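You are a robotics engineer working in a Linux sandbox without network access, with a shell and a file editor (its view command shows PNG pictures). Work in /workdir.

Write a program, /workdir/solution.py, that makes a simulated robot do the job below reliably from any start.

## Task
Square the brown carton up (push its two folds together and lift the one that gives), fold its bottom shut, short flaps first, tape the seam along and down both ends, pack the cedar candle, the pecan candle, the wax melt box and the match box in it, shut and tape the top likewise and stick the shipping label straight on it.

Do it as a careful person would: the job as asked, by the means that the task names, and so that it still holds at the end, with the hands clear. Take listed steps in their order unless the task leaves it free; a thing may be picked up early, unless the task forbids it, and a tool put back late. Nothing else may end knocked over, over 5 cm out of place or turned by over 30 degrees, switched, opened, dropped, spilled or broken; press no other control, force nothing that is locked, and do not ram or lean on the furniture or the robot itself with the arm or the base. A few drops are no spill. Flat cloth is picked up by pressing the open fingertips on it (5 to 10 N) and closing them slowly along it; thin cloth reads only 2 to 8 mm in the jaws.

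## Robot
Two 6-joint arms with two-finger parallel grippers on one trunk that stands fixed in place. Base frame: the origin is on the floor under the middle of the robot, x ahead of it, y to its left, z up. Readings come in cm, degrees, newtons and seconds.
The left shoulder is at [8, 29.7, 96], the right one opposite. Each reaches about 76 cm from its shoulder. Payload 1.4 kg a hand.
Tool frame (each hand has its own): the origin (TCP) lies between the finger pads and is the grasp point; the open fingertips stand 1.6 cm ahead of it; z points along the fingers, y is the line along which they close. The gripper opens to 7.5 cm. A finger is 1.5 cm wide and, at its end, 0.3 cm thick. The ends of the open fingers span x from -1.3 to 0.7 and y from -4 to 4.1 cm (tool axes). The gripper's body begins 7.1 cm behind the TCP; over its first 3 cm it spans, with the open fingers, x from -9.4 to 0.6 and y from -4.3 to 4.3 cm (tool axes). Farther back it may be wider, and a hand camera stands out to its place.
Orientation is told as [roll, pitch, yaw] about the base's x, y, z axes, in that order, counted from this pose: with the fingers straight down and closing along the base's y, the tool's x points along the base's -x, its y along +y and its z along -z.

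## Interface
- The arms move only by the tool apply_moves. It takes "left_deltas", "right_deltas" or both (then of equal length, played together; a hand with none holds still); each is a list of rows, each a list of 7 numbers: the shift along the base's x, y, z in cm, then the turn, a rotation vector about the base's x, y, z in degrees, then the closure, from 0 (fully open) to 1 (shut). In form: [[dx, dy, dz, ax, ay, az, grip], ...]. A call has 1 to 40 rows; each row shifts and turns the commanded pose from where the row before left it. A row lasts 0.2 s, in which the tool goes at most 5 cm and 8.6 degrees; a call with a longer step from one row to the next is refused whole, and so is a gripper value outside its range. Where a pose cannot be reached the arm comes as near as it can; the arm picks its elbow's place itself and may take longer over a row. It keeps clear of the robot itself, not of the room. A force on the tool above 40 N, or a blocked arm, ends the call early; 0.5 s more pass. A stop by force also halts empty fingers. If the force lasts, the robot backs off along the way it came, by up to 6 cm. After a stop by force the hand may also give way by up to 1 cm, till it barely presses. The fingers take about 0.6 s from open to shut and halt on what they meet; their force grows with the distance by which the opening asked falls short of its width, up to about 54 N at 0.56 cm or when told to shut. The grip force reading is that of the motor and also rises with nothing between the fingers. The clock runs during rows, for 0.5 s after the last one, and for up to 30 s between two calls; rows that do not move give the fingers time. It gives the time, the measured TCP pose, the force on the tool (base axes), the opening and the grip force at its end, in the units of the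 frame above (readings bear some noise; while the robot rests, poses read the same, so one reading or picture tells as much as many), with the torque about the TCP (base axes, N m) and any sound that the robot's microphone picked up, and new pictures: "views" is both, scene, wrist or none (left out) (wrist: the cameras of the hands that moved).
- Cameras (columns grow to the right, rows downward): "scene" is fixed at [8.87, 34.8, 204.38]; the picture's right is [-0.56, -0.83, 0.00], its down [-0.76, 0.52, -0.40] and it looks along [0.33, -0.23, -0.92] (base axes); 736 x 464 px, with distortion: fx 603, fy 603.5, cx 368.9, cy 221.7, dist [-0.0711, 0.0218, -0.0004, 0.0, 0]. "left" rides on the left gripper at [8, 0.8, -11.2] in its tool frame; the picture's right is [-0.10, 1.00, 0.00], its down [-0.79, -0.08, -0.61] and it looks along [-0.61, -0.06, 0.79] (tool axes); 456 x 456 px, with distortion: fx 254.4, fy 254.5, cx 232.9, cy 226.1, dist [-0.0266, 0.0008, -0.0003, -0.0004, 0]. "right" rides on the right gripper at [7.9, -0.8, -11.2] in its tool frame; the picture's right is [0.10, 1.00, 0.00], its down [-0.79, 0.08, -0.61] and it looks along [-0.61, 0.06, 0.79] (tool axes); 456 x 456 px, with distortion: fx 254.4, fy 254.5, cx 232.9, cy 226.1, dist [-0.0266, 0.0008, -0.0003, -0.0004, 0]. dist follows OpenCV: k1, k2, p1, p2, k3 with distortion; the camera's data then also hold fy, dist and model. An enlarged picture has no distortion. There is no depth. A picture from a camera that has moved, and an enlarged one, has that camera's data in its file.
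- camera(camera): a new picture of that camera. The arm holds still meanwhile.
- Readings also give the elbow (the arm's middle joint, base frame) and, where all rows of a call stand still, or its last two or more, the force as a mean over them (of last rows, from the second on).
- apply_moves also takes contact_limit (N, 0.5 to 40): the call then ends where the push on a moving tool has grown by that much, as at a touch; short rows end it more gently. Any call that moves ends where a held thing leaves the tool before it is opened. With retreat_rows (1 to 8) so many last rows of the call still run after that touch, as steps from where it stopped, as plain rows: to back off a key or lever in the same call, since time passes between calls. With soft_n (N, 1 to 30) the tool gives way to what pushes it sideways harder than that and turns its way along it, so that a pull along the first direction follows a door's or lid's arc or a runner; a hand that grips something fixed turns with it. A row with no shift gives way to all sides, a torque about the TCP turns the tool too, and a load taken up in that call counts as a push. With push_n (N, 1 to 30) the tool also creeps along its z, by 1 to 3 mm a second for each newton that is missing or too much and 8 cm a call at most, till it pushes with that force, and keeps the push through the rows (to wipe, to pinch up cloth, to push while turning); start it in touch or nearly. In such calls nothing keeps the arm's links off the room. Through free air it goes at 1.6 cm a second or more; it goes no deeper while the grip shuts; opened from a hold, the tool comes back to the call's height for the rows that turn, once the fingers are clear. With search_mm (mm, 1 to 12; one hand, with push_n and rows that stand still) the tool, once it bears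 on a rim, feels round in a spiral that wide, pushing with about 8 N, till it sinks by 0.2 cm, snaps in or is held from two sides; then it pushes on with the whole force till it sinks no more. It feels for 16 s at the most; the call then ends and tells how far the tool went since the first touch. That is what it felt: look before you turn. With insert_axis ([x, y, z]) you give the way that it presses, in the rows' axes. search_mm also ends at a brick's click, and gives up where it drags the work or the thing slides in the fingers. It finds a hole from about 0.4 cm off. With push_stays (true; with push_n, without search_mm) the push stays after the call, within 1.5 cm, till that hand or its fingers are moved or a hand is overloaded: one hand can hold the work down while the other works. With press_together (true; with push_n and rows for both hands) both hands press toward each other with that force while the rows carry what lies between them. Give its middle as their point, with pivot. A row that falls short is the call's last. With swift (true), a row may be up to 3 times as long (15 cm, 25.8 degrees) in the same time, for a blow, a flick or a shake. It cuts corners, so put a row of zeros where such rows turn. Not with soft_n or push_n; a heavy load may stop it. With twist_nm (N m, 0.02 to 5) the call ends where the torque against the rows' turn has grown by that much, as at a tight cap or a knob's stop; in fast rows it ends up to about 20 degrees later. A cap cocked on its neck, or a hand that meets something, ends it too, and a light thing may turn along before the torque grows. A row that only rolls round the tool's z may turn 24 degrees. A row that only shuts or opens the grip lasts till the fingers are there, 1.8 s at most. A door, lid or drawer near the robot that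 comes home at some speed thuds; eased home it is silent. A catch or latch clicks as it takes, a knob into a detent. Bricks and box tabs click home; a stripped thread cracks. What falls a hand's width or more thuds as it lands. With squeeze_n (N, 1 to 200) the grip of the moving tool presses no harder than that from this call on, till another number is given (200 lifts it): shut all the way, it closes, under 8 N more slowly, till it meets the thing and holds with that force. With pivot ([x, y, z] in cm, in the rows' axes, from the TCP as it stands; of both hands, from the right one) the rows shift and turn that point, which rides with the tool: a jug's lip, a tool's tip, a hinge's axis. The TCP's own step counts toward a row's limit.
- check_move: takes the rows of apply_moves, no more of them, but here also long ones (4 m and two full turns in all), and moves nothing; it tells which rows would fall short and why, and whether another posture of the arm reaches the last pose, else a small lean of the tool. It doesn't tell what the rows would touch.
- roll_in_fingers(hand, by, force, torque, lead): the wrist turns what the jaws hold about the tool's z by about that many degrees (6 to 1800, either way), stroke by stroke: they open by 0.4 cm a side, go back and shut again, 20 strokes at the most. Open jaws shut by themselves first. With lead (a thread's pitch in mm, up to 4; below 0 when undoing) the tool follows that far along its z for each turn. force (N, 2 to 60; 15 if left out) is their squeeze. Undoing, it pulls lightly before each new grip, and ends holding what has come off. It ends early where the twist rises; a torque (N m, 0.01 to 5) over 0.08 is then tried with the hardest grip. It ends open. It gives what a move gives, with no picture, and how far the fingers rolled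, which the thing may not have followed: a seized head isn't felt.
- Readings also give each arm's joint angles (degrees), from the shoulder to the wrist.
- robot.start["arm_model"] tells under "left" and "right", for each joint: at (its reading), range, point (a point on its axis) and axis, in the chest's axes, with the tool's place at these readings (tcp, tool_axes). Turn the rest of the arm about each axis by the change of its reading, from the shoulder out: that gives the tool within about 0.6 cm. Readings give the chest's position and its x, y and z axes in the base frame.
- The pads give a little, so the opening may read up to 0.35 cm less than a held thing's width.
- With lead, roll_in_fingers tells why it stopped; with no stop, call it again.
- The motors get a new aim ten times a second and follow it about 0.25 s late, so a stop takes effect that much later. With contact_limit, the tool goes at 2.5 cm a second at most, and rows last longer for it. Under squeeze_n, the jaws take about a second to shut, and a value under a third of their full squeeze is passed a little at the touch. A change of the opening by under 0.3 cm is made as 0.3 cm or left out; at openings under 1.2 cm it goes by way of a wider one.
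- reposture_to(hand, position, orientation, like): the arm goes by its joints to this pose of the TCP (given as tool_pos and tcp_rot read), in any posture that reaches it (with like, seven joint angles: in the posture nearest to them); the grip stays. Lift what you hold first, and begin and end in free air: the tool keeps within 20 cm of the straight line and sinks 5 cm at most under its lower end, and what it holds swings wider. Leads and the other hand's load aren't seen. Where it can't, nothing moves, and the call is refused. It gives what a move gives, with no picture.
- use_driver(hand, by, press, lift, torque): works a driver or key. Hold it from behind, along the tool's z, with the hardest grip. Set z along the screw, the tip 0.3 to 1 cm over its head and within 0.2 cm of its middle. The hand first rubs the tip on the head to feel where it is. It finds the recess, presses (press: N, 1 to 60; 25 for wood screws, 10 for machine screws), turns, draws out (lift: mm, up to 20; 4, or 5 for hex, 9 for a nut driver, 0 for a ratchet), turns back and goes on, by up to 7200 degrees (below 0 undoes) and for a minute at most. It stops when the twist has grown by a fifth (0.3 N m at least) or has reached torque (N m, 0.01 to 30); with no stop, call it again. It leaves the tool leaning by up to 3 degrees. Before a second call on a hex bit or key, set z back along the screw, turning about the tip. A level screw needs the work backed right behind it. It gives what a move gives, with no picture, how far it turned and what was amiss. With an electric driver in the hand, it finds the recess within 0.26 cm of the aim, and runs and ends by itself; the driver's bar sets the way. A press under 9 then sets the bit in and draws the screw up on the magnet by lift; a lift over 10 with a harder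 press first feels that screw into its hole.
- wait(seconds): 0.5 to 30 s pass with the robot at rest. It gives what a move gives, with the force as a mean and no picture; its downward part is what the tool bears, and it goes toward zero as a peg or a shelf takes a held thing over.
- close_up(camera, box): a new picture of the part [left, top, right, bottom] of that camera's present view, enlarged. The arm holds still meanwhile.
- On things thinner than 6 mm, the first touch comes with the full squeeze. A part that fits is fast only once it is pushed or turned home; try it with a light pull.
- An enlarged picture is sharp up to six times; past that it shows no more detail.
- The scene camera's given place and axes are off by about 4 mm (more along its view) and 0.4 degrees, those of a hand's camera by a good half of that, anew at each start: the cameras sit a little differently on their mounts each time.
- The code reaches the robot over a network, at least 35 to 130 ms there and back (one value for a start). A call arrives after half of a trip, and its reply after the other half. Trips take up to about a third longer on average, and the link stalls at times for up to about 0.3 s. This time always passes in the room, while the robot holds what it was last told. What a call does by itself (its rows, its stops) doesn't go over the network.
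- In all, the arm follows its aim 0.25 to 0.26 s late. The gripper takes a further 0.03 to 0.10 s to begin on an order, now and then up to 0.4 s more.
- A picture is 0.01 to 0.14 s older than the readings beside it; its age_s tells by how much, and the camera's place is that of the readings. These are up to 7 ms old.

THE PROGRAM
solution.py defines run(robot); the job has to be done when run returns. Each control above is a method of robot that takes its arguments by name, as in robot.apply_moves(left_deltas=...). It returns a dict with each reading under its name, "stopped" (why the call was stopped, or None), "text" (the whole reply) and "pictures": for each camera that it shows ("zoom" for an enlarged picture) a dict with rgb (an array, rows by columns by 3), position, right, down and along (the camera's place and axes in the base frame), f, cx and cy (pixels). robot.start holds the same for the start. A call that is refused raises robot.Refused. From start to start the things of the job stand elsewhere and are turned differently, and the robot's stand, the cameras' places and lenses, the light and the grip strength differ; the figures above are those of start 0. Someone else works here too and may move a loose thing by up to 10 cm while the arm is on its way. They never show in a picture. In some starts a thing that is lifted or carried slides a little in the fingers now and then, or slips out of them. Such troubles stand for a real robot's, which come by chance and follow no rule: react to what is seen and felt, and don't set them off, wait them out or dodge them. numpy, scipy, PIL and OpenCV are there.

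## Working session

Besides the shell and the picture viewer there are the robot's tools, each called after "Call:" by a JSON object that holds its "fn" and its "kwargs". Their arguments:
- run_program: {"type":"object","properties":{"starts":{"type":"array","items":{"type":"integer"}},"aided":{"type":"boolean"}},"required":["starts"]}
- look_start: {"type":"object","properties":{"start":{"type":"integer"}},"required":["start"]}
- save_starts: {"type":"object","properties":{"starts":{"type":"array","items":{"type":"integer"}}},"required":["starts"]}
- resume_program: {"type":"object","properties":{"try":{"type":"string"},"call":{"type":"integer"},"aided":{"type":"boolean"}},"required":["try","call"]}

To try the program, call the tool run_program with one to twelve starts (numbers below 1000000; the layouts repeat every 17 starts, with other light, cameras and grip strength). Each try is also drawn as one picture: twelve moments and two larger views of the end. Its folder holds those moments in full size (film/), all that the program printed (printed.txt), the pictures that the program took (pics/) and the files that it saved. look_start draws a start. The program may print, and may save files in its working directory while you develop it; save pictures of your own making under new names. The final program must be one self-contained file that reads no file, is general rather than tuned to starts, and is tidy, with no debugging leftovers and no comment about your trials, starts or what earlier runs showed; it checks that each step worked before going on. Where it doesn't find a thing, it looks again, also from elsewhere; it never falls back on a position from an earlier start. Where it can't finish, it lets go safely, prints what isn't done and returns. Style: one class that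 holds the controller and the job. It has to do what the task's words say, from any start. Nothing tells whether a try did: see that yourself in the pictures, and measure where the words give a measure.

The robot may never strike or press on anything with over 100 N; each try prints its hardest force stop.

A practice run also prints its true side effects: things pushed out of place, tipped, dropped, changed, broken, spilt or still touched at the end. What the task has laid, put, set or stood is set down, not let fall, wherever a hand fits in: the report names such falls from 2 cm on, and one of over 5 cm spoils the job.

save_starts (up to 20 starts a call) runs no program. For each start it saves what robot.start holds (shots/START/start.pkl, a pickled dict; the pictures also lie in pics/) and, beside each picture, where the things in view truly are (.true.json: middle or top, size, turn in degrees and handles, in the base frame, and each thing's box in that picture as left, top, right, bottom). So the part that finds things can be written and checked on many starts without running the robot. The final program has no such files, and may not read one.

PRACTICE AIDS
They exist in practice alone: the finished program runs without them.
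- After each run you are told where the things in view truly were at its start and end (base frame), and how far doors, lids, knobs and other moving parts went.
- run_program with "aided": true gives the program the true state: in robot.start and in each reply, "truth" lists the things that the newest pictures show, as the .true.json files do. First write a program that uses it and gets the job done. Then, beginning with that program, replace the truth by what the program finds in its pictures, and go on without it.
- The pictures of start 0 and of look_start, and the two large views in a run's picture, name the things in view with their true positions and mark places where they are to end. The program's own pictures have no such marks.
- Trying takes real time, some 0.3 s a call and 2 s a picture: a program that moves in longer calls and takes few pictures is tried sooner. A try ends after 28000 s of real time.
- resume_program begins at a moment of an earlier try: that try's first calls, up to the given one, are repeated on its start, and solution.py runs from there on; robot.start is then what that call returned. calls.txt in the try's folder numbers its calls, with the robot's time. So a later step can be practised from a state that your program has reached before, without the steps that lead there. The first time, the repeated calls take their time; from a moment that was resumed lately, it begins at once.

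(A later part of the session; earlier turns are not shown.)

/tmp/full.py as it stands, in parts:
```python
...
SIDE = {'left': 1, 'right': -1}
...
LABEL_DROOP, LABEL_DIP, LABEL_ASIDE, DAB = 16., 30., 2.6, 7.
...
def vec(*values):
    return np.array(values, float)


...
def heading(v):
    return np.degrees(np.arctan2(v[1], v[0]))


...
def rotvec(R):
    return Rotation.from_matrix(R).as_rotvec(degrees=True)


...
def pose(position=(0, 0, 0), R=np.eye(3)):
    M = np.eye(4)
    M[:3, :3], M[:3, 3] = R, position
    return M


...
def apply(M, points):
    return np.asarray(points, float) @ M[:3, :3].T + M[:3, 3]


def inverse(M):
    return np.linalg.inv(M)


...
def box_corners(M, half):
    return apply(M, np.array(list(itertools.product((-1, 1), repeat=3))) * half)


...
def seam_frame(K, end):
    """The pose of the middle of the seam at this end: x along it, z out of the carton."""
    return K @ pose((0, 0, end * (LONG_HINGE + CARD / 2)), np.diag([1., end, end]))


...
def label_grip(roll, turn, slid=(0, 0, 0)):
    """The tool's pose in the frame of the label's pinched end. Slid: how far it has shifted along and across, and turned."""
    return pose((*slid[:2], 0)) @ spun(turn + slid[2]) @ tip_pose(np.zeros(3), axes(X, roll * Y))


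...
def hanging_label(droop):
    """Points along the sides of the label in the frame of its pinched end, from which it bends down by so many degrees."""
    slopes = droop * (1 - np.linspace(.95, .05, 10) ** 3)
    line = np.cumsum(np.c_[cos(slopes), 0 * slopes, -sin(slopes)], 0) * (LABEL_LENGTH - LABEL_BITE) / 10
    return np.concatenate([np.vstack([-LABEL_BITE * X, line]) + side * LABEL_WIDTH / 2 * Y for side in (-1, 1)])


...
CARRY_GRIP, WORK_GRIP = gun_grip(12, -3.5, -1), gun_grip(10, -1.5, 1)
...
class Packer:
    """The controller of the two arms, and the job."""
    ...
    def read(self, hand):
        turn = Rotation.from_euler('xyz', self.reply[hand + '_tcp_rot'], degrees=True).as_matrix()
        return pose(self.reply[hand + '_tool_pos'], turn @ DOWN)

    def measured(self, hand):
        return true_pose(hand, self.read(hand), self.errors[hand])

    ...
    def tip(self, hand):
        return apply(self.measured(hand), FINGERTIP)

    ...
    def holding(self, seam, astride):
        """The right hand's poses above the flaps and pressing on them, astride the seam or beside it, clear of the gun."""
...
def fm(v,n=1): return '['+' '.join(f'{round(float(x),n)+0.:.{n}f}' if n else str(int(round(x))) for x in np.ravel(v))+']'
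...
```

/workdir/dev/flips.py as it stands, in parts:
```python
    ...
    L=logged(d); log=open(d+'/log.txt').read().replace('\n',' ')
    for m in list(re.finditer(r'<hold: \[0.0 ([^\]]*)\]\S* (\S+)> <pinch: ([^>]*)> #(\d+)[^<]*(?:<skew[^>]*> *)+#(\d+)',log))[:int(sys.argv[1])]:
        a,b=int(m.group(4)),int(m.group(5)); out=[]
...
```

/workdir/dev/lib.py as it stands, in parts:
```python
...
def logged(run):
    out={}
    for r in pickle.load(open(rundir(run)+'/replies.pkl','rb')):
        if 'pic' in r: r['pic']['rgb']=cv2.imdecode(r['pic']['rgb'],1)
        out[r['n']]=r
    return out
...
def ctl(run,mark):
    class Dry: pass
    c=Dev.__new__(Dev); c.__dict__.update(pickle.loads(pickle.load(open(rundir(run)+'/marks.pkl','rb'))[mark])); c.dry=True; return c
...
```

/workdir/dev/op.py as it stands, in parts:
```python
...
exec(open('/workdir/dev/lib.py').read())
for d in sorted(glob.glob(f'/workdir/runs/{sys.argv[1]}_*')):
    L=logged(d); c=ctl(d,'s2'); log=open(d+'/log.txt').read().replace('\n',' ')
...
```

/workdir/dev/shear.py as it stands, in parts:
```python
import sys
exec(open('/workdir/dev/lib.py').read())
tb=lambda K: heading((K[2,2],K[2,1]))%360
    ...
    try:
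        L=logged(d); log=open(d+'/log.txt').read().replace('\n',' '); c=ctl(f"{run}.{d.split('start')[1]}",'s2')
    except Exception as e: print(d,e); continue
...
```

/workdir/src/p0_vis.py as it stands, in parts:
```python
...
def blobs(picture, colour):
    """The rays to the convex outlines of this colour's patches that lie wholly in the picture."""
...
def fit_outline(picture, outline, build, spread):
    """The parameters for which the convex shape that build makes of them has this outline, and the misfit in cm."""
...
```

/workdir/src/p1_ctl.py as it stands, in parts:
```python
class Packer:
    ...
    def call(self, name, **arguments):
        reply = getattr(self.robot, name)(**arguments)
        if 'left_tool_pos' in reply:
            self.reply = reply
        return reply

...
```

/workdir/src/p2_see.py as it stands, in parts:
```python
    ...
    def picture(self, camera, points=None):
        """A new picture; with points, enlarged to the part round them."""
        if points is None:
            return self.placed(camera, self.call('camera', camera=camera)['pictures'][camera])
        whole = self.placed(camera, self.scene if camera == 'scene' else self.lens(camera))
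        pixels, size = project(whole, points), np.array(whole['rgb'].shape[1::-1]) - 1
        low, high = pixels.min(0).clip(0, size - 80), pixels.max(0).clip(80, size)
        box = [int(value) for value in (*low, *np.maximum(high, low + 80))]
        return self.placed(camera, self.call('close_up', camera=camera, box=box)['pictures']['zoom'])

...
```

View /workdir/dev/o.png

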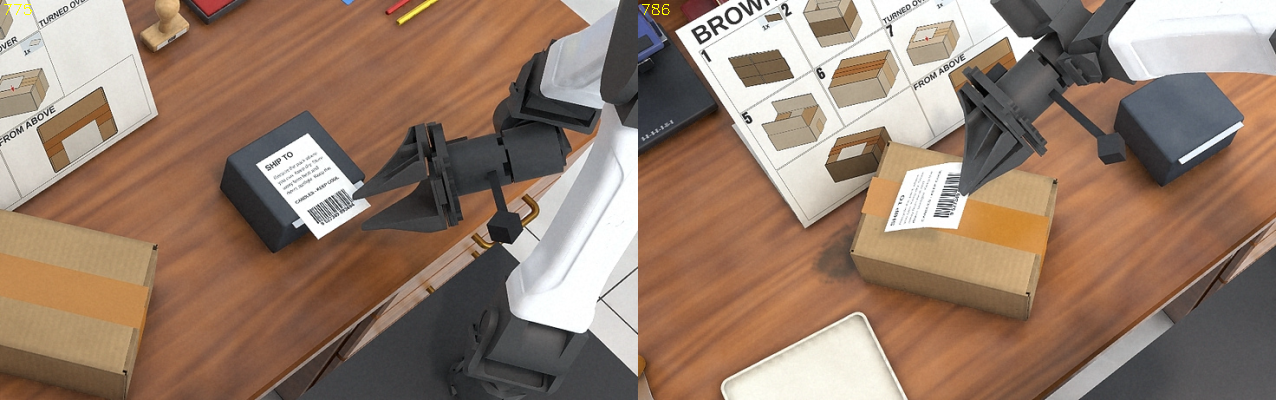

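```bash
cd /workdir && grep -n "^def blobs" -A22 src/p0_vis.py | cut -d- -f2-; grep -n "^def fit_outline" -A22 src/p0_vis.py | cut -d- -f2-; grep -n "^def colour_masks" -A22 src/p0_vis.py | cut -d- -f2-;  grep -n "def spot_label" -A22 src/p2_see.py | cut -d- -f2-; cat > dev/lh.py <<'EOF'
exec(open('/workdir/dev/lib.py').read())
for d in sorted(glob.glob(f'/workdir/runs/{sys.argv[1]}_*')):
    log=open(d+'/log.txt').read().replace('\n',' ')
    m=re.search(r'#(\d+) saw[^#]*<held: ',log)
    if not m: continue
    n=int(m.group(1))+1; L=logged(d); c=ctl(d,'s12')
    st=[int(v) for v in re.search(r'take the label: \[([^\]]*)',log).group(1).split()]
    c.reply=[L[k] for k in range(n) if k in L and 'left_tool_pos' in L[k]][-1]; c.label_hold=st[1:]
    c.aim={h:c.measured(h) for h in SIDE}
    c.call=lambda name,**k: {'pictures':{'zoom':L[n]['pic'],'scene':L[n]['pic']}}
    picture=Packer.picture(c,'scene', box_corners(pose(c.tip('right')), (14, 14, 6))); M=c.measured('right')
    shape = lambda p: apply(M @ inverse(label_grip(*c.label_hold, p[:3])), hanging_label(LABEL_DROOP + p[3]))
    fits = [(*fit_outline(picture, o, shape, vec(.6, .6, 8, 8)),len(o)) for o in blobs(picture, 'white')]
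    print(d[-3:],[(fm(p),round(m,2),l) for p,m,l in sorted(fits,key=lambda f:f[1])[:2]])
EOF
python3 dev/lh.py 085
```

```text
170:def blobs(picture, colour):
    """The rays to the convex outlines of this colour's patches that lie wholly in the picture."""
    for mask in colour_masks(picture, colour):
        for contour in cv2.findContours(mask.astype(np.uint8), cv2.RETR_EXTERNAL, cv2.CHAIN_APPROX_SIMPLE)[0]:
            hull = cv2.convexHull(contour)[:, 0]
            if cv2.contourArea(hull) > 60 and hull.min() > 0 and (hull.max(0) < np.array(mask.shape[::-1]) - 1).all():
                yield rays(picture, hull)


def fit_outline(picture, outline, build, spread):
    """The parameters for which the convex shape that build makes of them has this outline, and the misfit in cm."""
    middle = unit(unit(outline).mean(0))
    frame = axes(middle, picture['right'])
    ways = frame[:, :2] @ np.array([cos(np.arange(0, 360, 15)), sin(np.arange(0, 360, 15))])
    extent = lambda d: (d / (d @ middle)[:, None] @ ways).max(0)
    distance = (build(np.zeros(len(spread))).mean(0) - picture['position']) @ middle
    misfit = lambda p: (extent(build(p[1:] * spread) - picture['position']) - extent(outline)) * distance + .06 * p[0]
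    p = least_squares(lambda p: np.r_[misfit(p) / .12, p], np.zeros(len(spread) + 1), diff_step=1e-3, max_nfev=15).x
    return p[1:] * spread, np.sqrt(np.mean(misfit(p) ** 2))


def sightings(picture, colour, shape):
    """The places, turned about the vertical, at which a patch of this colour fits the shape, each with its misfit in cm."""
179:def fit_outline(picture, outline, build, spread):
    """The parameters for which the convex shape that build makes of them has this outline, and the misfit in cm."""
    middle = unit(unit(outline).mean(0))
    frame = axes(middle, picture['right'])
    ways = frame[:, :2] @ np.array([cos(np.arange(0, 360, 15)), sin(np.arange(0, 360, 15))])
    extent = lambda d: (d / (d @ middle)[:, None] @ ways).max(0)
    distance = (build(np.zeros(len(spread))).mean(0) - picture['position']) @ middle
    misfit = lambda p: (extent(build(p[1:] * spread) - picture['position']) - extent(outline)) * distance + .06 * p[0]
    p = least_squares(lambda p: np.r_[misfit(p) / .12, p], np.zeros(len(spread) + 1), diff_step=1e-3, max_nfev=15).x
    return p[1:] * spread, np.sqrt(np.mean(misfit(p) ** 2))


def sightings(picture, colour, shape):
    """The places, turned about the vertical, at which a patch of this colour fits the shape, each with its misfit in cm."""
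    size = cv2.contourArea(cv2.convexHull(shape[:, :2].astype(np.float32)))
    for outline in blobs(picture, colour):
        if outline[:, 2].max() > -.3:
            continue
        flat = (picture['position'] + outline * (shape[:, 2].mean() - picture['position'][2]) / outline[:, 2:])[:, :2]
        centre, (long, short), yaw = cv2.minAreaRect(flat.astype(np.float32))
        if .6 * size < long * short < 3.5 * size:
            place = lambda p: pose((centre[0] + p[0], centre[1] + p[1], 0)) @ spun(yaw + 90 * (short > long) + p[2])
            p, misfit = fit_outline(picture, outline, lambda p: apply(place(p), shape), vec(3, 3, 30))
143:def colour_masks(picture, colour):
    """Masks of the pixels that have this colour, from a lenient one to a strict one."""
    red, blue, light = np.moveaxis(tint(picture, .8), -1, 0)
    strength = np.hypot(red, blue)
    if colour == 'white':
        return [(strength < .17) & (light > level) for level in (4.85, 5.1, 5.3)]
    hue, spread = HUES[colour]
    near = np.abs(wrap(np.degrees(np.arctan2(blue, red)) - hue)) < spread
    return [near & (strength > level) for level in (.13, .25, .42, .62)]


def colour_likeness(picture, colour):
    """From 1 where a pixel has this colour to -1 where it has another; 0 on the robot's black parts."""
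    red, blue, light = np.moveaxis(tint(picture, .8), -1, 0)
    hue, spread = HUES[colour]
    strength, off = np.hypot(red, blue), np.abs(wrap(np.degrees(np.arctan2(blue, red)) - hue))
    likeness = np.minimum(2.5 * (1 - off / spread), 8 * (strength - .3)).clip(-1, 1)
    return np.where((strength < .22) & (light < 4.4), 0, likeness).astype(np.float32)


def paper_likeness(picture, points):
    """From 1 where a pixel is as white as the paper at these points, to -1."""
    tints = tint(picture, .8)
219:    def spot_label(self, picture, expected, radius):
        """The pose, level with the expected one and near it, at which the picture shows the label; or None."""
        level = expected[2, 3] * Z
        patches = sorted(sightings(picture, 'white', box_corners(pose(level), LABEL_HALF)), key=lambda sight: sight[0])
        guesses = [shifted(M, level) for misfit, M in patches if misfit < .7 and np.linalg.norm((M - expected)[:2, 3]) < radius]
        for guess in guesses[:3] + [expected]:
            place = lambda p: guess @ pose((p[0], p[1], 0)) @ spun(p[2])
            views = [(picture, paper_likeness(picture, grid(guess, np.arange(-5, 6.), np.arange(-3, 4.))))]
            p, quality = fit_boxes(views, lambda p: [(place(p), LABEL_HALF)], np.zeros(3), (1, 1, 8), (2, .6), self.random, .5)
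            self.log_('label', place(p), quality * 10)
            if quality > .7 and shown(picture, box_corners(place(p), LABEL_HALF)).mean() > .7:
                return pose(place(p)[:3, 3]) @ spun(wrap(heading(place(p)[:, 0]), 180))
        return None

    def see_label(self, picture):
        """Notes where the picture shows the label on its feeder. False if it does not show it."""
        M = self.spot_label(picture, pose((self.bench[0], self.bench[1] - 28, LABEL_HEIGHT)) if self.label is None else self.label, 25)
        if M is not None:
            self.label = M
            self.world['feeder'], self.world['feeder label'] = (M @ pose((2.55, 0, -3.8)), vec(5.75, 5.8, 3.7)), (M, LABEL_HALF)
        return M is not None

    def see_cloth(self, picture):Traceback (most recent call last):
  File "/workdir/dev/lh.py", line 11, in <module>
    picture=Packer.picture(c,'scene', box_corners(pose(c.tip('right')), (14, 14, 6))); M=c.measured('right')
  File "<string>", line 1154, in picture
  File "<string>", line 2547, in placed
AttributeError: 'Dev' object has no attribute 'log'. Did you mean: 'lag'?
```

```bash
cd /workdir && sed -n 1,218p src/p2_see.py
```

```text
    # ---- looking

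    def placed(self, camera, picture):
        """The picture with its camera where it truly is, and with the balls that cover the robot."""
        fix = self.scene_fix if camera == 'scene' else camera_error(camera, self.read(camera), self.errors[camera])
        balls = np.vstack([self.balls(hand, solve_joints(hand, self.measured(hand))[0]) for hand in SIDE])
        return {**moved_picture(picture, fix), 'balls': balls}

    def picture(self, camera, points=None):
        """A new picture; with points, enlarged to the part round them."""
        if points is None:
            return self.placed(camera, self.call('camera', camera=camera)['pictures'][camera])
        whole = self.placed(camera, self.scene if camera == 'scene' else self.lens(camera))
        pixels, size = project(whole, points), np.array(whole['rgb'].shape[1::-1]) - 1
        low, high = pixels.min(0).clip(0, size - 80), pixels.max(0).clip(80, size)
        box = [int(value) for value in (*low, *np.maximum(high, low + 80))]
        return self.placed(camera, self.call('close_up', camera=camera, box=box)['pictures']['zoom'])

    def lens(self, hand):
        """A picture's data for this hand's camera at the pose that it reads now."""
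        return moved_picture(self.lenses[hand], self.read(hand))

    def lookouts(self, hand, target, distance, steep=.65):
        """Poses with room from which the hand's camera has the target in the free part of its picture."""
        turns = self.random.uniform((-50, -65, -110), (50, 5, 110), (400, 3))
        R = Rotation.from_euler('XY', turns[:, :2], degrees=True).as_matrix() @ DOWN @ [spun(a)[:3, :3] for a in turns[:, 2]]
        poses = np.array([pose(target - r @ (CAMERA + distance * SIGHT), r) for r in R if r[2] @ SIGHT < -steep])
        q, margin = self.joints(hand, poses)
        free = (margin > 10) & (self.clearances(hand, q).min(-1) > FREE_AIR)
        return poses[free], q[free]

    def look_over(self, hand, target, distance=30):
        """Takes the hand to where it looks steeply down on the target."""
        for farther in (0, 6, 12):
            poses, q = self.lookouts(hand, target, distance + farther)
            if len(poses):
                way = np.abs(q - solve_joints(hand, self.aim[hand])[0]).max(1)
                return self.travel(hand, poses[np.argmin(poses[:, 2, :3] @ SIGHT + way / 600)])
        raise RuntimeError(f'the {hand} hand has no room to look')

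    def look_at_carton(self, flaps=(), doubt=1.5, hands=(), bent=1.):
        """Fits the carton's place, its walls' angle and these flaps' angles to new pictures. Gives how well they fit.

        Doubt: by how many cm it may have moved. Bent: by how many degrees its walls may have.
        """
        K, folds = self.carton, self.folds
        points = plate_points(carton_plates(K, folds, self.angle))
        pictures = [self.picture('scene', box_corners(pose(points.mean(0)), np.ptp(points, axis=0) / 2 + 2 + doubt))]
        if shown(pictures[0], points).mean() < .7:
            hands = [hand for hand in SIDE if shown(self.placed(hand, self.lens(hand)), points).mean() > .25]
        pictures += [self.picture(hand) for hand in hands]

        def state(p):
            changed = {**folds, **dict(zip(flaps, p[4:]))}
            upright = 0 if abs(K[2, 2]) > .7 else WIDTH / 2 * (sin(p[3]) - sin(self.angle))
            return pose((p[0], p[1], upright), np.eye(3)) @ turned(K, K[:3, 3], Z, p[2]), changed, p[3]

        guess = vec(0, 0, 0, self.angle, *(folds.get(flap, 0) for flap in flaps))
        spread = vec(1.5, 1.5, 5, bent, *[12] * len(flaps))

        def fit(start):
            views = lambda p: card_views(pictures, plate_points(carton_plates(*state(p))))
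            boxes = lambda p: list(carton_plates(*state(p)).values())
            p, edges = fit_boxes(views(start), boxes, start, spread, (4, 2, .8), self.random)
            return p, edges, outline_match(views(p), boxes(p))

        shift = likeliest_shift(pictures[0], card_likeness(pictures[0], self.card), points, doubt)
        p, edges, match = max(fit(guess), fit(np.r_[shift, guess[3:]]), key=lambda found: sum(found[1:]))
        if flaps:
            unfolded = fit(np.r_[p[:4], guess[4:] - 44])
            self.log_('flap', [p[4], unfolded[0][4]], [10 * edges, 10 * unfolded[1]])
            p, edges, match = unfolded if unfolded[1] > edges + .02 else (p, edges, match)
        self.place_carton(*state(p))
        self.seen_(match, len(pictures))
        return match

    def carton_moved(self, **options):
        """Looks at the carton again, farther round if need be. True if it is not where it was."""
        before, angle = self.carton, self.angle
        if self.look_at_carton(**options) < GOOD_FIT:
            self.place_carton(before, angle=angle)
            if self.look_at_carton(**{**options, 'doubt': 12}) < POOR_FIT:
                self.place_carton(before, angle=angle)
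                raise RuntimeError('the carton is lost from sight')
        return apart(before, self.carton) > 1.2

    def till_still(self, **options):
        """Yields anew for as long as the carton is afterwards found to have been moved."""
        for _ in range(4):
            yield
            if not self.carton_moved(**options):
                return
        raise RuntimeError('the carton does not stay in its place')

    def find_carton(self):
        """Finds the flat carton in the scene camera's picture, or else in those of the hands."""
        for camera in ('scene', *SIDE):
            if camera in SIDE:
                self.look_over(camera, vec(42, 0, TABLE), 48)
            flat, score = flat_carton(self.picture(camera))
            if score > .45:
                self.place_carton(lying(flat, FLAT))
                if self.look_at_carton(hands=[camera] * (camera in SIDE), bent=.2) > GOOD_FIT:
                    return
            if camera in SIDE:
                self.park(camera)
        raise RuntimeError('the flat carton is not to be seen')

    def sight_of_carton(self, camera):
        """What a new picture shows of the carton: the hand's reading, the picture as read, and points on edges in it."""
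        plates = carton_plates(self.carton, None, FLAT)
        points, boxes = plate_points(plates), list(plates.values())
        picture = self.picture(camera, box_corners(pose(points.mean(0)), np.ptp(points, axis=0) / 2 + 3) if camera == 'scene' else None)
        pivot = picture['position'] if camera == 'scene' else self.measured(camera)[:3, 3]
        build = lambda p: [(inverse(nudge(p, pivot)) @ M, half) for M, half in boxes]
        spread = (.5, .5, .5, .5, .5, .5) if camera == 'scene' else (1, 1, 1, 3.5, 3.5, 3.5)
        p, quality = fit_boxes(card_views([picture], points), build, np.zeros(6), spread, (6, 2.5, 1, .5), self.random, .7)
        numbers, local, normals, _ = visible_edges(picture, build(p), .7)
        if quality < .45 or len(numbers) < 60:
            return None
        return (camera, camera in SIDE and self.read(camera), picture, on_boxes(boxes, numbers, local),
                project(picture, on_boxes(build(p), numbers, local)), normals)

    def calibrate(self):
        """Looks at the flat carton from several postures, and works out the arms' errors and the cameras'."""
        K = self.carton
        sights = [self.sight_of_carton('scene')]
        for hand in SIDE:
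            poses, q = map(np.concatenate, zip(*(self.lookouts(hand, apply(K, (along * SIDE[hand], 0, 0)), distance)
                                                 for along, distance in ((7, 30), (0, 36), (7, 38)))))
            if len(poses) < 6:
                raise RuntimeError(f'the {hand} hand has no room to look at the carton')
            q = q / (15, 15, 20, 25, 35, 70)
            chosen = [np.linalg.norm(q - np.median(q, axis=0), axis=1).argmin()]
            while len(chosen) < 6:
                chosen.append(np.linalg.norm(q[:, None] - q[chosen], axis=-1).min(1).argmax())
            for k in sorted(chosen, key=lambda k: q[k, 5]):
                self.travel(hand, poses[k], gap=0)
                sights.append(self.sight_of_carton(hand))
            self.park(hand, K[:3, 3])
        sights = [sight for sight in sights if sight]
        p, misfits = solve_errors(sights, K[:3, 3])
        self.log_('calibration', p * 10, misfits)
        if min(sum(sight[0] == hand and misfit < 3.5 for sight, misfit in zip(sights, misfits)) for hand in SIDE) < 3:
            return False
        self.scene_fix = nudge(p[3:9], self.scene['position'])
        for hand, errors in zip(SIDE, p[9:].reshape(2, -1)):
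            self.errors[hand], self.aim[hand] = errors, true_pose(hand, self.aim[hand], errors)
        self.place_carton(nudge(vec(p[0], p[1], 0, 0, 0, p[2]), K[:3, 3]) @ K)
        self.overviews = [moved_picture(picture, camera_error(camera, read, self.errors[camera]))
                          for camera, read, picture, *_ in sights if camera in SIDE]
        return True

    def find_bench(self):
        """Finds the table's near edge and the board that leans at its back."""
        xs, ys = np.arange(10, 90, .5), self.carton[1, 3] + np.arange(-35, 35, .5)
        points = grid(np.eye(4), xs, ys, TABLE)
        pictures = [self.picture('scene'), *self.overviews]
        visible = np.array([shown(picture, points) for picture in pictures])
        red, blue, light = np.moveaxis([seen_at(picture, tint(picture), points) for picture in pictures], -1, 0)
        share = lambda found: (found & visible).sum(0) / np.maximum(visible.sum(0), 1)
        brown, white = share(red - blue > .28), share((red - blue < .28) & (light > 4.8))
        ahead = xs > self.carton[0, 3]
        rise = lambda profile: np.convolve(profile, np.repeat([1, -1], 5), 'same')
        self.edge = xs[np.where(ahead | (xs < 13), -9, rise((brown > .75).mean(1))).argmax()]
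        foot = np.where(ahead & (xs < 86), rise((white > .5).mean(1)), -9).argmax()
        across = ys[cv2.blur(white[foot + 1:foot + 4].mean(0)[None], (5, 1))[0] > .5]
        if len(across) < 20:
            across = ys
        self.world['table'] = (pose((self.edge + 50, 0, TABLE - 20)), vec(50, 120, 20))
        self.world['board'] = (pose((xs[foot], (across[0] + across[-1]) / 2, TABLE), rot(Y, 35)) @ pose((0, 0, 16)),
                               vec(.3, np.ptp(across) / 2, 16))
        self.bench = vec((self.edge + xs[foot]) / 2, self.carton[1, 3], TABLE)

    def spot(self, picture, colour, shape, near, radius):
        """The place near a point at which the picture shows this shape in this colour, or None."""
        found = [(misfit + .01 * far, M) for misfit, M in sightings(picture, colour, shape)
                 if misfit < .16 and (far := np.linalg.norm(M[:2, 3] - near[:2])) < radius]
        return min(found, key=lambda sight: sight[0])[1] if found else None

    def see_items(self, picture, names=tuple(ITEMS), radius=14):
        """Notes where the picture shows these things. Gives the names of those that it shows."""
        seen = []
        for name in names:
            colour, shape, size = ITEMS[name]
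            near = self.items[name][:3, 3] if name in self.items else vec(self.bench[0], self.carton[1, 3] + 30, TRAY)
            M = self.spot(picture, colour, shape + TRAY * Z, near, radius if name in self.items else 30)
            if M is not None:
                was = heading(self.items.get(name, M)[:, 0])
                yaw = was + ('candle' not in name) * wrap(heading(M[:, 0]) - was, 180)
                self.place_item(name, pose((*M[:2, 3], TRAY + size[2] / 2), rot(Z, yaw)))
                seen.append(name)
        return seen

    def fit_gun(self, pictures, place, spread):
        """Of the poses that place makes of some parameters, the one that fits the gun's red parts, and how well it does."""
        views = [(picture, colour_likeness(picture, 'red')) for picture in pictures]
        p, quality = fit_boxes(views, lambda p: [(place(p) @ M, half) for M, half in GUN_RED], np.zeros(len(spread)), spread,
                               (4, 1.5, .5), self.random, .5)
        return place(p), quality

    def see_gun(self, picture):
        """Notes where the picture shows the gun lying. False if it does not show it."""
        height = TABLE + GUN_HEIGHT
        hubs, handles = ([M[:3, 3] for misfit, M in sightings(picture, 'red', shape) if misfit < .25]
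                         for shape in (disc(HUB_RADIUS, 0, 0, height + HUB[2]), block(13, 2.2, height - 1.1, height + 1.1)))
        span = (HUB - HANDLE) * (1, 1, 0)
        guesses = [pose((hub + handle) / 2 + height * Z) @ spun(heading(hub - handle) - heading(span)) @ pose(-(HUB + HANDLE) / 2 * (1, 1, 0))
                   for hub in hubs for handle in handles if abs(np.linalg.norm(hub - handle) - np.linalg.norm(span)) < 1.2]
        for guess in guesses[:3] + [self.gun] * (self.gun is not None):
            H, quality = self.fit_gun([picture], lambda p: guess @ pose((p[0], p[1], 0)) @ spun(p[2]), (1.5, 1.5, 8))
            self.log_('gun', H, quality * 10)
            if quality > .55:
                self.place_gun(H)
                return True
        return False
```

```bash
cd /workdir && sed -i "s/    c.aim={h:c.measured(h) for h in SIDE}/    c.aim={h:c.measured(h) for h in SIDE}; c.log=[{}]; c.n=0/" dev/lh.py && sed -i "s/picture=Packer.picture.*; M=/picture=L[n]['pic']; M=/" dev/lh.py && python3 dev/lh.py 085
```

```text
144 [('[-0.2 0.2 0.6 0.3]', np.float64(0.03), 18), ('[-0.2 0.2 0.7 0.7]', np.float64(0.03), 20)]
145 [('[-0.1 -0.2 1.5 2.1]', np.float64(0.05), 20), ('[-0.1 -0.2 1.5 2.6]', np.float64(0.08), 19)]
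146 [('[-0.1 0.3 0.8 -0.5]', np.float64(0.03), 22), ('[-0.1 0.3 0.7 -0.6]', np.float64(0.03), 23)]
147 [('[0.1 0.3 0.6 2.0]', np.float64(0.12), 17), ('[0.1 0.3 0.5 1.9]', np.float64(0.13), 17)]
148 [('[-0.1 -0.1 1.2 -0.3]', np.float64(0.03), 22), ('[-0.1 -0.1 1.2 -0.3]', np.float64(0.03), 22)]
149 [('[0.4 -0.1 0.4 0.3]', np.float64(0.04), 23), ('[0.4 0.0 0.4 0.2]', np.float64(0.04), 19)]
150 [('[10.8 23.6 54.6 64.0]', np.float64(0.27), 13), ('[10.7 23.7 55.0 64.2]', np.float64(0.27), 14)]
151 [('[-0.1 -0.1 -0.6 0.1]', np.float64(0.02), 15), ('[-0.1 -0.1 -0.6 0.1]', np.float64(0.02), 15)]
152 [('[0.2 0.1 0.9 -1.4]', np.float64(0.04), 22), ('[0.2 0.2 0.9 -1.1]', np.float64(0.04), 22)]
154 [('[0.0 0.1 2.2 2.0]', np.float64(0.15), 21), ('[-0.1 0.1 2.1 2.0]', np.float64(0.15), 21)]
155 [('[0.3 0.1 0.5 0.9]', np.float64(0.04), 20), ('[0.3 0.1 0.5 0.9]', np.float64(0.04), 20)]
157 [('[-0.1 0.3 0.2 -0.5]', np.float64(0.03), 20), ('[-0.1 0.2 0.1 -0.9]', np.float64(0.03), 21)]
```

```bash
cd /workdir && sed -n 1,235p src/p6_gun.py
```

```text
    # ---- handling the tape gun

    def place_gun(self, H):
        self.gun = H
        self.world['gun head'] = (H @ pose((8.5, 1.7, 0)), vec(9.3, 6.3, GUN_HEIGHT))
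        self.world['gun handle'] = (H @ pose((-6.5, 0, 0)), vec(6.5, 1.3, 1.5))

    def hold_gun(self, grip):
        """Notes that the left hand has this pose in the gun's frame."""
        self.held, self.grip = 'tape gun', grip
        self.weight['left'] = (GUN_WEIGHT, apply(inverse(grip), GUN_CENTRE))
        self.load['left'] = moved_balls(inverse(grip), GUN_BALLS)

    def see_grip(self):
        """Sees how the gun sits in the fingers."""
        M, grip = self.measured('left'), self.grip
        H, quality = self.fit_gun([self.picture('left')], lambda p: M @ nudge(p, np.zeros(3)) @ inverse(grip), (.6, .1, .4, 1, 10, 1))
        self.log_('grip', rotvec((inverse(grip) @ inverse(H) @ M)[:3, :3]), quality * 10)
        if quality > .5:
            self.hold_gun(inverse(H) @ M)

    def find_gun(self):
        """Looks for the gun where the hand lost it, where it lay, and all over the bench."""
        self.park('left', self.gun[:3, 3])
        if not self.see_gun(self.picture('scene')):
            places = [place for place in (self.lost_at, self.gun[:3, 3], self.bench + 50 * Y, self.bench + 20 * Y) if place is not None]
            self.seek('left', self.see_gun, places, 'tape gun', 42)

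    def take_gun(self, grip):
        before = self.gun
        self.travel('left', backed(before @ grip, 12), gap=4.5)
        if not self.see_gun(self.picture('left')):
            self.find_gun()
            self.travel('left', backed(self.gun @ grip, 12), gap=4.5)
        if steps_between(before, self.gun, 3, 15) > 1:
            raise RuntimeError('the tape gun has been moved')
        at = self.gun @ grip
        self.gun_home = self.gun if self.gun_home is None else self.gun_home
        self.move('left', backed(at, 4), step=1.5)
        self.move('left', shifted(at, self.lag('left')), step=1.5)
        self.move('left', gap=0, hold=3, squeeze_n=200)
        if not self.holds('left', HANDLE_WIDTH):
            self.move('left', backed(at, 9), gap=5.5, step=1)
            raise RuntimeError('the tape gun is not in the hand')
        del self.world['gun head'], self.world['gun handle']
        self.hold_gun(grip)
        self.move('left', shifted(at, 7 * Z), step=1.2)

    def fetch_gun(self, grip, other):
        """Takes the gun with this grip; where it lies wrong for that, first lays it right with the other one."""
        if 'gun head' not in self.world:
            self.find_gun()
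        if self.gun_room(self.gun, grip) < min(0, self.gun_room(self.gun, other)):
            rest = self.gun_rest()
            self.take_gun(other)
            self.lay_gun(rest)
        self.take_gun(grip)

    def lay_gun(self, H):
        self.travel('left', shifted(H @ self.grip, 7 * Z))
        self.see_grip()
        at = H @ self.grip
        self.move('left', shifted(at, 2 * Z), step=1.5)
        at = shifted(at, self.lag('left') * (1, 1, 0))
        self.move('left', at, step=.7)
        self.let_go()
        self.move('left', at, step=.7)
        self.move('left', gap=4.5, hold=3)
        self.move('left', backed(at, 9))
        self.place_gun(H)

    def gun_room(self, H, grip):
        """How much room the gun has when it lies there, and the hand that takes it with this grip."""
        return min(self.clear_of(moved_balls(H, GUN_BALLS), ('table', 'gun')),
                   self.room('left', [backed(H @ grip, 9), H @ grip, shifted(H @ grip, 7 * Z)], 4.5, ('arm', 'gun', 'table')))

    def gun_rest(self):
        """A place near the table's edge where the gun lies so that either grip reaches it."""
        room = lambda H: min(2, self.gun_room(H, CARRY_GRIP), self.gun_room(H, WORK_GRIP)) + .02 * (H[0, 3] - self.edge)
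        home = self.gun if self.gun_home is None else self.gun_home
        return self.best([pose((self.edge + x, home[1, 3] + aside, TABLE + GUN_HEIGHT), rot(Z, yaw)) for x in (2, 4, 7, 10)
                          for aside in (0, 2, 4, 6, 8) for yaw in (-15, -22, -29, -36, -43)], room, 'lay the gun down')

    # ---- taping

    def roller_pose(self, seam, along, height, lean, forward=0., down=0.):
        """The left hand's command that has the gun's roller at this place by the seam, pushing along it and down."""
        H = gun_on(seam, along, height, lean)
        return loaded('left', H @ self.grip, forward * seam[:3, 0] - down * Z, apply(H, ROLLER))

    def holding(self, seam, astride):
        """The right hand's poses above the flaps and pressing on them, astride the seam or beside it, clear of the gun."""
        if astride:
            styles = [((along, 0), rot(Y, -lean) @ DOWN @ rot(Z, roll)) for along in (-5, -6.5) for lean in (30, 20, 40) for roll in (0, 180)]
        else:
            styles = [((along, -5.5), rot(Z, off) @ rot(Y, -lean) @ DOWN @ rot(Z, roll)) for along in (-3, -5, -7)
                      for lean in (40, 50, 58) for off in (30, 45, 60) for roll in (45, 90)]
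        paths = np.array([[seam @ tip_pose(vec(*place, height), R) for height in (7.5 if astride else 3, 0)] for place, R in styles])
        room, balls = self.rooms('right', paths, 3 * astride, ['carton'], give=8)
        guns = [gun_on(seam, *point[:3]) @ WORK_GRIP for point in (ONTO_THE_TOP if astride else UP_THE_WALL) + DOWN_THE_WALL]
        for q in solve_joints('left', densified(guns, 4, 30))[0]:
            bare = arm_gap(balls[:, 1, -len(LINK_GUARD):], arm_balls('left', q, hand_balls('left', 2)))
            room = np.minimum(room, np.minimum(bare - 5.5, arm_gap(balls[:, 1], self.balls('left', q))))
        self.log_('hold', np.minimum(room, 2).argmax(), room.max())
        if room.max() < 0:
            raise RuntimeError('no room to hold the flaps down')
        return paths[np.minimum(room, 2).argmax()]

    def hold_flaps(self, end, astride):
        """Presses the long flaps shut with the right hand, and the carton onto the table."""
        for _ in self.till_still():
            above, down = self.holding(seam_frame(self.carton, end), astride)
            self.travel('right', above, gap=7.5 * astride)
        above, down = self.holding(seam_frame(self.carton, end), astride)
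        self.move('right', above, step=1)
        down = shifted(down, self.lag('right') * (.7, .7, 0))
        for height, gap, push in ((3, 7.5, 5), (1.5, 5, 14), (0, 3, 18)) if astride else ((0, 0, 4), (0, 0, 18)):
            self.move('right', loaded('right', shifted(down, height * Z), -push * Z), gap=gap, step=.6)
        self.place_carton(self.carton, {(wall, end): 90 for wall in LONG_WALLS})

    def taping_room(self, K, end):
        """How much room the left arm and the gun have on their way round the seam."""
        gun = np.vstack([hand_balls('left', HANDLE_WIDTH), moved_balls(inverse(WORK_GRIP), GUN_BALLS)])
        way = np.array([gun_on(seam_frame(K, end), *point[:3]) @ WORK_GRIP for point in UP_THE_WALL + DOWN_THE_WALL + CUT])
        q, margin = self.joints('left', way, 5)
        balls = arm_balls('left', q, gun)
        return min(margin.min() / 5, *(box_gap(balls, box).min() for name, box in self.world.items() if not name.startswith(('carton', 'gun'))))

    def work_place(self, end):
        """Where the carton stands, with this end up, so that the hands can fold and tape it."""
        folds = {(wall, -1): 90 * (end > 0) for wall in WALLS}

        def room(K):
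            pinching = [self.rooms(hand, [[self.pinch_pose(hand, K, pose(2 * end * Z), 32, swing, 2)] for swing in (0, 20, 40, 55)], 0,
                                   ('table', 'carton'), give=5)[0].max() for hand in SIDE]
            return (min(3, self.carton_room(K, folds), self.taping_room(K, end), *pinching)
                    - .04 * np.linalg.norm(K[:2, 3] - (45, 0)) - .06 * heading(K[:, 0]) + 2)
        return self.best([standing(pose((x, y, 0), rot(Z, yaw) @ np.diag([1., end, end])), folds) for x in range(39, 52, 2)
                          for y in range(-10, 11, 3) for yaw in (36, 41, 46)], room, 'work on the carton')

    def roller_at(self, seam):
        return apply(inverse(seam) @ self.measured('left') @ inverse(self.grip), ROLLER)

    def roll(self, seam, way):
        """Rolls on from the first point of the way, leading the soft arm by what it trails and easing off where it sticks.

        False if the tape is heard to snap between the way's two ends.
        """
        places = np.array([(along, 0, height) for along, height, *_ in way])
        push = unit(vec(way[0][3], 0, -way[0][4]))
        seam = seam @ pose(.7 * push * np.clip((self.roller_at(seam) - places[0]) @ push, -1.5, 1.5))
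        lead, aside, unbroken = .6, 0., True
        for point, place, onward in zip(way[1:], places[1:], unit(np.diff(places, axis=0))):
            for share in (1, 1, .5, 0, -.7):
                at = self.roller_pose(seam @ pose(lead * onward + aside * Y), *point[:3], *share * vec(*point[3:]))
                self.move('left', at, step=.6, turn=3, hold=0)
                unbroken &= point not in way[2:-1] or 'snap' not in (self.reply.get('heard') or '')
                off = place - self.roller_at(seam)
                lead, aside = np.clip(lead + .7 * off @ onward, .3, 3), np.clip(aside + .5 * off[1], -1.5, 1.5)
                if off @ onward < .5:
                    break
            self.log_('', [], [share, off[1]]) if share < 1 or abs(off[1]) > 1 else None
        return unbroken

    def lay_strip(self, end, whole):
        """Rolls a strip of tape to the far end of the seam and down the wall, from the near wall or from the middle, and cuts it.

        False if it was heard to snap on the way.
        """
        away, near, touch, *way = (UP_THE_WALL if whole else ONTO_THE_TOP) + DOWN_THE_WALL
        self.hold_flaps(end, not whole)
        before, angle = self.carton, self.angle
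        if self.look_at_carton() < POOR_FIT:
            self.place_carton(before, angle=angle)
        if self.taping_room(self.carton, end) < -1:
            raise RuntimeError('the carton has moved out of the gun\'s reach')
        seam = seam_frame(self.carton, end)
        self.travel('left', self.roller_pose(seam, *away))
        self.see_grip()
        self.move('left', self.roller_pose(seam, *near), step=1)
        self.rep('near', seam)
        self.move('left', self.roller_pose(seam, *touch), self.roller_pose(seam, *way[0]), step=.5, hold=3)
        self.rep('touch', seam)
        unbroken = self.roll(seam, way)
        for point in CUT:
            self.move('left', self.roller_pose(seam, *point), step=.5, turn=3, hold=0)
            self.rep(fm(point[:3], 0), seam)
        self.move('right', self.measured('right'), shifted(self.measured('right'), 3 * Z), step=.7)
        self.note_('let go', hs=['right'])
        return unbroken

    def tape_lies(self, end, whole):
        """Whether pictures show tape along the far half of the seam, or along all of it and down the near wall."""
        self.park('right', self.carton[:3, 3])
        self.carton_moved()
        seam, xs = seam_frame(self.carton, end), np.arange(-10 if whole else 5, 10, .5)
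        picture = self.picture('scene', box_corners(seam, (14, 10, 1)))
        if shown(picture, grid(seam, xs, vec(-1, 1))).mean() < .7:
            self.look_over('right', seam[:3, 3], 24)
            picture = self.picture('right')
        share = tape_share(picture, seam, xs)
        self.log_('tape', [], share)
        if not whole or share < .8:
            return share > .8
        wall = seam @ pose((-LENGTH / 2 - CARD, 0, 0)) @ spun(-90, 1)
        poses = np.concatenate([self.lookouts('right', wall[:3, 3], distance, .3)[0] for distance in (22, 25, 28, 31)])
        self.travel('right', poses[np.argmin(poses[:, :3, :3] @ SIGHT @ wall[:3, 2])])
        share = tape_share(self.picture('right'), wall, np.arange(-3.5, -.9, .5))
        self.log_('wall', [], share)
        return share > .8

    def tape_shut(self, end):
        """Tacks the long flaps down with a short strip, and lays one along the whole seam and down both walls."""
        for whole in (False, False, True, True):
            if (end, whole) in self.strips:
                continue
            if whole and (end, False) not in self.strips:
                break
            if not self.held:
                self.stand_carton(self.work_place(end))
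                self.park('right', self.carton[:3, 3])
                self.fetch_gun(WORK_GRIP, CARRY_GRIP)
            if (self.lay_strip(end, whole) or self.setbacks > 1) and self.tape_lies(end, whole):
                self.strips.add((end, whole))
        if (end, True) not in self.strips:
            raise RuntimeError('the tape does not lie on the seam')
        if self.held:
            self.lay_gun(self.gun)

    def put_gun_back(self):
        if self.gun_home is not None and ('gun head' not in self.world or steps_between(self.gun, self.gun_home, 2.5, 12) > 1):
            self.fetch_gun(*sorted((WORK_GRIP, CARRY_GRIP), key=lambda grip: -self.gun_room(self.gun_home, grip)))
            self.lay_gun(self.gun_home)
        self.clear_hands()
```

```bash
cd /workdir && for s in 144 145 146 150; do echo "== $s"; tr '\n' ' ' < runs/085_start$s/log.txt | grep -a -o '@s10.*@s11' | sed -e 's/err\[[^|]*|//g;s/<gun: [^>]*>//g;s/<skew[^>]*>//g;s/<hold: \[[0-9]*\] [^>]*>//g;s/  */ /g' | cut -c1-1500; done
```

```text
== 144
@s10=636 t1298 <work on the carton: [43.0 -1.0 81.3]41 -0.3> #647 saw q0.71/1 lt85 rt86 ft50 bt47 #652 saw q0.75/1 lt85 rt86 bt90 fb90 ft90 lt90 rt90 <grip: [0 8 -1] 8.0> #657 NOTE heard rip #658 NOTE heard rip, rip #659 NOTE heard rip <: [] 0.5 0.0> #664 NOTE heard rip #665 NOTE heard rip, snap, rip #666 NOTE heard rip #667 NOTE heard snap #674 saw q0.79/1 lt85 rt86 lb90 K[43.0 -1.5 81.2] <tape: [] 1.0> #678 saw q0.77/1 lt85 rt86 fb90 rb90 rt90 K[42.9 -1.6 81.2] #682 saw q0.75/1 lt85 rt86 <grip: [0 3 -1] 7.9> #688 NOTE heard rip <: [] 1.0 1.2> #693 NOTE heard snap, rip #695 NOTE heard rip #698 NOTE heard snap #699 NOTE heard rip #700 NOTE heard rip <: [] 0.5 -0.1> #705 NOTE heard rip #706 NOTE heard rip #707 NOTE heard snap, rip #708 NOTE heard snap attempt>tape_shut>lay_strip>hold_flaps>holding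 @e1=712 t1462 Could not tape the top: no room to hold the flaps down. <grip: [0 -3 0] 8.7> #728 saw q0.74/1 lt85 rt86 <work on the carton: [43.0 -1.0 81.3]41 -0.3> #737 saw q0.72/1 lt85 rt86 bt90 fb90 lt90 rb90 #741 saw q0.71/1 lt85 rt86 <grip: [0 6 0] 8.2> #748 NOTE heard rip #749 NOTE heard rip, snap, rip #750 NOTE heard rip #751 NOTE heard rip <: [] 1.0 1.1> #754 NOTE heard rip #756 NOTE heard rip #757 NOTE heard rip #758 NOTE heard rip, rip #759 NOTE heard rip, rip #760 NOTE heard rip #761 NOTE heard rip #765 NOTE heard rip #766 NOTE heard rip, snap, rip #767 NOTE heard rip, rip #768 NOTE heard snap #775 saw q0.72/1 lt85 rt86 lb90 K[42.8 -1.5 81.2] <tape: [] 1.0> <wall: [] 1.0> <
== 145
@s10=546 t1146 <work on the carton: [41.0 -1.0 81.3]36 -0.5> #557 saw q0.90/1 ft48 bt47 #562 saw q0.91/1 bt90 fb90 ft90 lt90 rt90 attempt>tape_shut>lay_strip @e1=562 t1183 Could not tape the top: the carton has moved out of the gun's reach. <grip: [-1 0 0] 8.9> #574 saw q0.93/1 bt52 ft47 rt87 K[40.7 -5.5 81.2] x49 <work on the carton: [41.0 -1.0 81.3]36 -0.5> <hold: [0.0 0.0 2.0]0 1.9> <pinch: [32 60 60 40 0 0] > #579 saw q0.91/1 lb90 lt87 #588 NOTE the left forearm leant on something, up to 7 N #589 saw q0.92/1 K[41.4 -1.1 81.2] x38 #601 saw q0.78/1 #606 saw q0.92/1 bt90 fb90 ft90 lt90 rt90 <grip: [-2 0 -1] 7.9> #610 NOTE heard rip #611 NOTE heard rip #612 NOTE heard rip <: [] 0.5 0.2> #617 NOTE heard rip #618 NOTE heard rip #619 NOTE heard snap, rip #620 NOTE heard rip #621 NOTE heard snap #628 saw q0.91/1 lb90 lt92 K[41.3 -1.1 81.2] <tape: [] 1.0> #632 saw q0.89/1 fb90 rb90 rt92 K[41.4 -1.1 81.2] #636 saw q0.85/1 <grip: [0 1 -1] 9.0> #642 NOTE heard rip #643 NOTE heard rip #644 NOTE heard rip <: [] 1.0 1.1> #647 NOTE heard rip #648 NOTE heard rip #650 NOTE heard rip, rip, rip #652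 NOTE heard rip, rip #653 NOTE heard rip #654 NOTE heard rip #658 NOTE heard rip #659 NOTE heard rip #660 NOTE heard snap, rip #661 NOTE heard rip #662 NOTE heard snap #669 saw q0.86/1 lb90 lt90 K[41.2 -1.1 81.2] <tape: [] 1.0> <wall: [] 1.0> <grip: [0 0 0] 9.1> @s11
== 146
@s10=661 t1294 <work on the carton: [45.0 -1.0 81.3]36 2.5> #673 saw q0.82/2 ft48 bt47 #678 saw q0.88/1 bb90 bt90 ft90 lt90 rt90 K[43.9 -2.4 81.2] <grip: [0 8 -1] 8.5> #682 NOTE heard rip #683 NOTE heard rip #684 NOTE heard rip <: [] 0.5 0.0> #689 NOTE heard rip #690 NOTE heard rip #691 NOTE heard snap, rip #692 NOTE heard rip #693 NOTE heard snap #700 saw q0.84/1 lb90 K[44.0 -2.4 81.2] <tape: [] 1.0> #704 saw q0.84/1 fb90 rb90 K[43.9 -2.4 81.2] #708 saw q0.83/1 <grip: [-1 3 -1] 8.4> #713 NOTE heard rip #718 NOTE heard snap, rip #720 NOTE heard rip #723 NOTE heard snap, rip #724 NOTE heard rip #725 NOTE heard rip #726 NOTE heard rip <: [] 0.5 -0.1> #731 NOTE heard rip #732 NOTE heard rip #733 NOTE heard snap, rip, rip #734 NOTE heard snap attempt>tape_shut>lay_strip>hold_flaps>holding @e3=738 t1456 Could not tape the top: no room to hold the flaps down. <grip: [0 -1 0] 9.0> #750 saw q0.84/1 K[44.0 -2.4 81.2] <work on the carton: [45.0 -1.0 81.3]36 2.5> <hold: [0.0 0.0 2.0]0 2.0> <pinch: [32 60 60 40 0 0] > #754 saw q0.85/1 lb90 rb90 K[43.9 -2.4 81.2] #764 saw q0.82/1 bb90 K[45.1 -1.4 81.2] x37 #775 saw q0.80/1 fb90 rb90 #779 saw q0.81/1 K[45.1 -1.5 81.2] x36 <grip: [1 3 -1] 8.3> #785 NOTE heard rip #786 NOTE heard snap, rip #787 NOTE heard rip #790 NOTE heard rip #792 NOTE heard rip <: [] 0.5 0.0> #795 NOTE heard rip #796 NOTE heard rip, rip #797 NOTE heard rip, rip #798 NOTE heard rip #799 NOTE heard rip <: [] 0.5 -0.1> #804 NOTE heard rip #805 NOTE heard rip #806 NOTE heard
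== 150
@s10=618 t1221 <work on the carton: [41.0 -1.0 81.3]36 -0.5> #629 saw q0.72/1 ft48 bt47 #634 saw q0.79/1 bt90 fb90 ft90 lt90 rt90 attempt>tape_shut>lay_strip @e1=634 t1257 Could not tape the top: the carton has moved out of the gun's reach. <grip: [-1 1 -1] 9.7> #649 saw q0.90/1 bt52 ft46 rt89 K[40.8 -5.5 81.2] x48 <work on the carton: [41.0 -1.0 81.3]36 -0.5> <hold: [0.0 0.0 2.0]0 1.9> <pinch: [32 45 45 40 0 0] > #654 saw q0.90/1 lb90 lt87 #664 saw q0.79/1 K[41.7 -1.1 81.2] x38 #675 saw q0.65/1 #680 saw q0.74/1 bb90 bt90 fb90 ft90 rt90 <grip: [-1 1 -1] 7.7> #686 NOTE heard rip #687 NOTE heard rip #688 NOTE heard rip <: [] 0.5 0.1> #693 NOTE heard rip #694 NOTE heard rip, snap, rip #695 NOTE heard rip #696 NOTE heard snap #703 saw q0.83/1 lb90 lt91 K[41.7 -1.0 81.2] <tape: [] 1.0> #707 saw q0.82/1 fb90 rb90 rt91 K[41.7 -1.1 81.2] #711 saw q0.79/1 <grip: [-1 2 -2] 8.3> #716 NOTE heard rip #717 NOTE heard snap, rip #718 NOTE heard rip <: [] 1.0 1.2> #721 NOTE heard rip, rip #724 NOTE heard rip #726 NOTE heard rip, rip, rip #727 NOTE heard rip #728 NOTE heard rip #729 NOTE heard rip <: [] 0.5 0.2> #734 NOTE heard rip #735 NOTE heard rip, snap, rip #736 NOTE heard rip #737 NOTE heard snap #744 saw q0.81/1 lb90 lt90 K[41.5 -1.0 81.2] <tape: [] 1.0> <wall: [] 1.0> <grip: [-1 1 1] 9.7> @s11
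```

```bash
cd /workdir && cat dev/strips2.py; for s in 144 146; do tr '\n' ' ' < runs/085_start$s/log.txt | grep -a -o '@s10.*@s11' | grep -a -o '<hold: \[[0-9]*\] [^>]*>' | tr '\n' ' '; echo; done; python3 - <<'EOF'
exec(open('/workdir/dev/lib.py').read())
for r,m in (('085.144','e1'),('085.146','e3')):
    c=ctl(r,m); c.log_=lambda *a: print(*a)
    print(fm(c.grip[:3,3]),fm(WORK_GRIP[:3,3]),fm(rotvec((inverse(WORK_GRIP)@c.grip)[:3,:3])),c.angle,fm(c.carton[:3,3]),heading(c.carton[:,0]))
    try: c.holding(seam_frame(c.carton,1),False)
    except Exception as e: print(e)
EOF
for d in runs/085*; do echo ${d: -3} $(tr '\n' ' ' < $d/log.txt | grep -a -o '<grip: [^>]*>\|@s5\|@s10' | sed 's/<grip: //;s/\] .*//;s/\[//' | awk '{printf "%s ", ($2==""?$1:$2)}'); done; grep -n "WORK_GRIP\b" src/p0_*.py
```

```text
exec(open('/workdir/dev/lib.py').read())
d=rundir(sys.argv[1]); a,b=int(sys.argv[2]),int(sys.argv[3])
c=ctl(d,'s2'); R=pickle.load(open(d+'/replies.pkl','rb')); st=None; o=[]
for i,r in enumerate(R):
    if 'st' in r: st=r['st']; continue
    if not a<=r['n']<=b or st is None or st['K'] is None or 'left_tool_pos' not in r or not 1.5<r['left_finger_gap']<2.6: continue
    nx=next((x for x in R[i:] if 'st' in x),None)
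    c.grip=nx['st']['grip']; c.reply=r; S=seam_frame(st['K'],np.sign(st['K'][2,2])); p=c.roller_at(S); T=inverse(S)@c.measured('left')@inverse(c.grip)
    if abs(p[1])<2.5 and p[2]<3 and abs(p[0])<19: o.append(f"{r['n']} {fm(p)[1:-1]} l{np.degrees(np.arctan2(T[0,0],-T[2,0])):.0f} F{fm((S[:3,:3].T@c.force('left'))[::2],0)[1:-1]} {''.join(w[0] for w in r.get('heard','').replace('snap','S').split())}|")
print(*o)
<hold: [4] 4.0> <hold: [4] 4.0> <hold: [14] 0.1> <hold: [14] 0.1> <hold: [50] 0.0> <hold: [44] 2.4> <hold: [44] 2.4> 
<hold: [4] 4.0> <hold: [4] 4.0> <hold: [50] 0.1> <hold: [50] 0.1> <hold: [53] -0.1> <hold: [8] 2.4> <hold: [8] 2.4> 
[-1.7 -0.1 -0.4] [-1.5 0.0 0.0] [-0.6 11.0 -1.1] 90.3677521410343 [42.6 -1.7 81.3] 40.85886895421538
hold 50 -0.04755554564547215
no room to hold the flaps down
[-1.7 -0.1 0.0] [-1.5 0.0 0.0] [-1.3 10.7 -1.6] 89.43139659774508 [43.9 -2.0 81.3] 38.87283467227637
hold 53 -0.1294876164170542
no room to hold the flaps down
144 -7 0 1 0 @s5 @s10 8 3 -3 6 -2 -6
145 -5 1 -1 0 @s5 @s10 0 0 1 0 -4
146 -4 0 3 1 @s5 @s10 8 3 -1 3 -2 -3
147 -5 0 0 0 @s5 @s10 -1 0 0 -4
148 -5 1 -2 2 @s5 @s10 -1 -1 5 -4
149 -5 6 2 3 @s5 @s10 -1 0 0 -7
150 -4 2 -2 1 @s5 @s10 1 1 2 1 -4
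151 -4 0 1 -1 @s5 @s10 1 0 1 -4
152 -4 3 1 -2 @s5 @s10 0 0 -1 -3
154 -4 1 3 -3 @s5 @s10 3 4 0 -3
155 -4 2 -2 -1 @s5 @s10 0 4 0 -4
157 -4 -1 2 -1 @s5 @s10 -1 4 -3 -4
src/p0_vis.py:283:CARRY_GRIP, WORK_GRIP = gun_grip(12, -3.5, -1), gun_grip(10, -1.5, 1)
```

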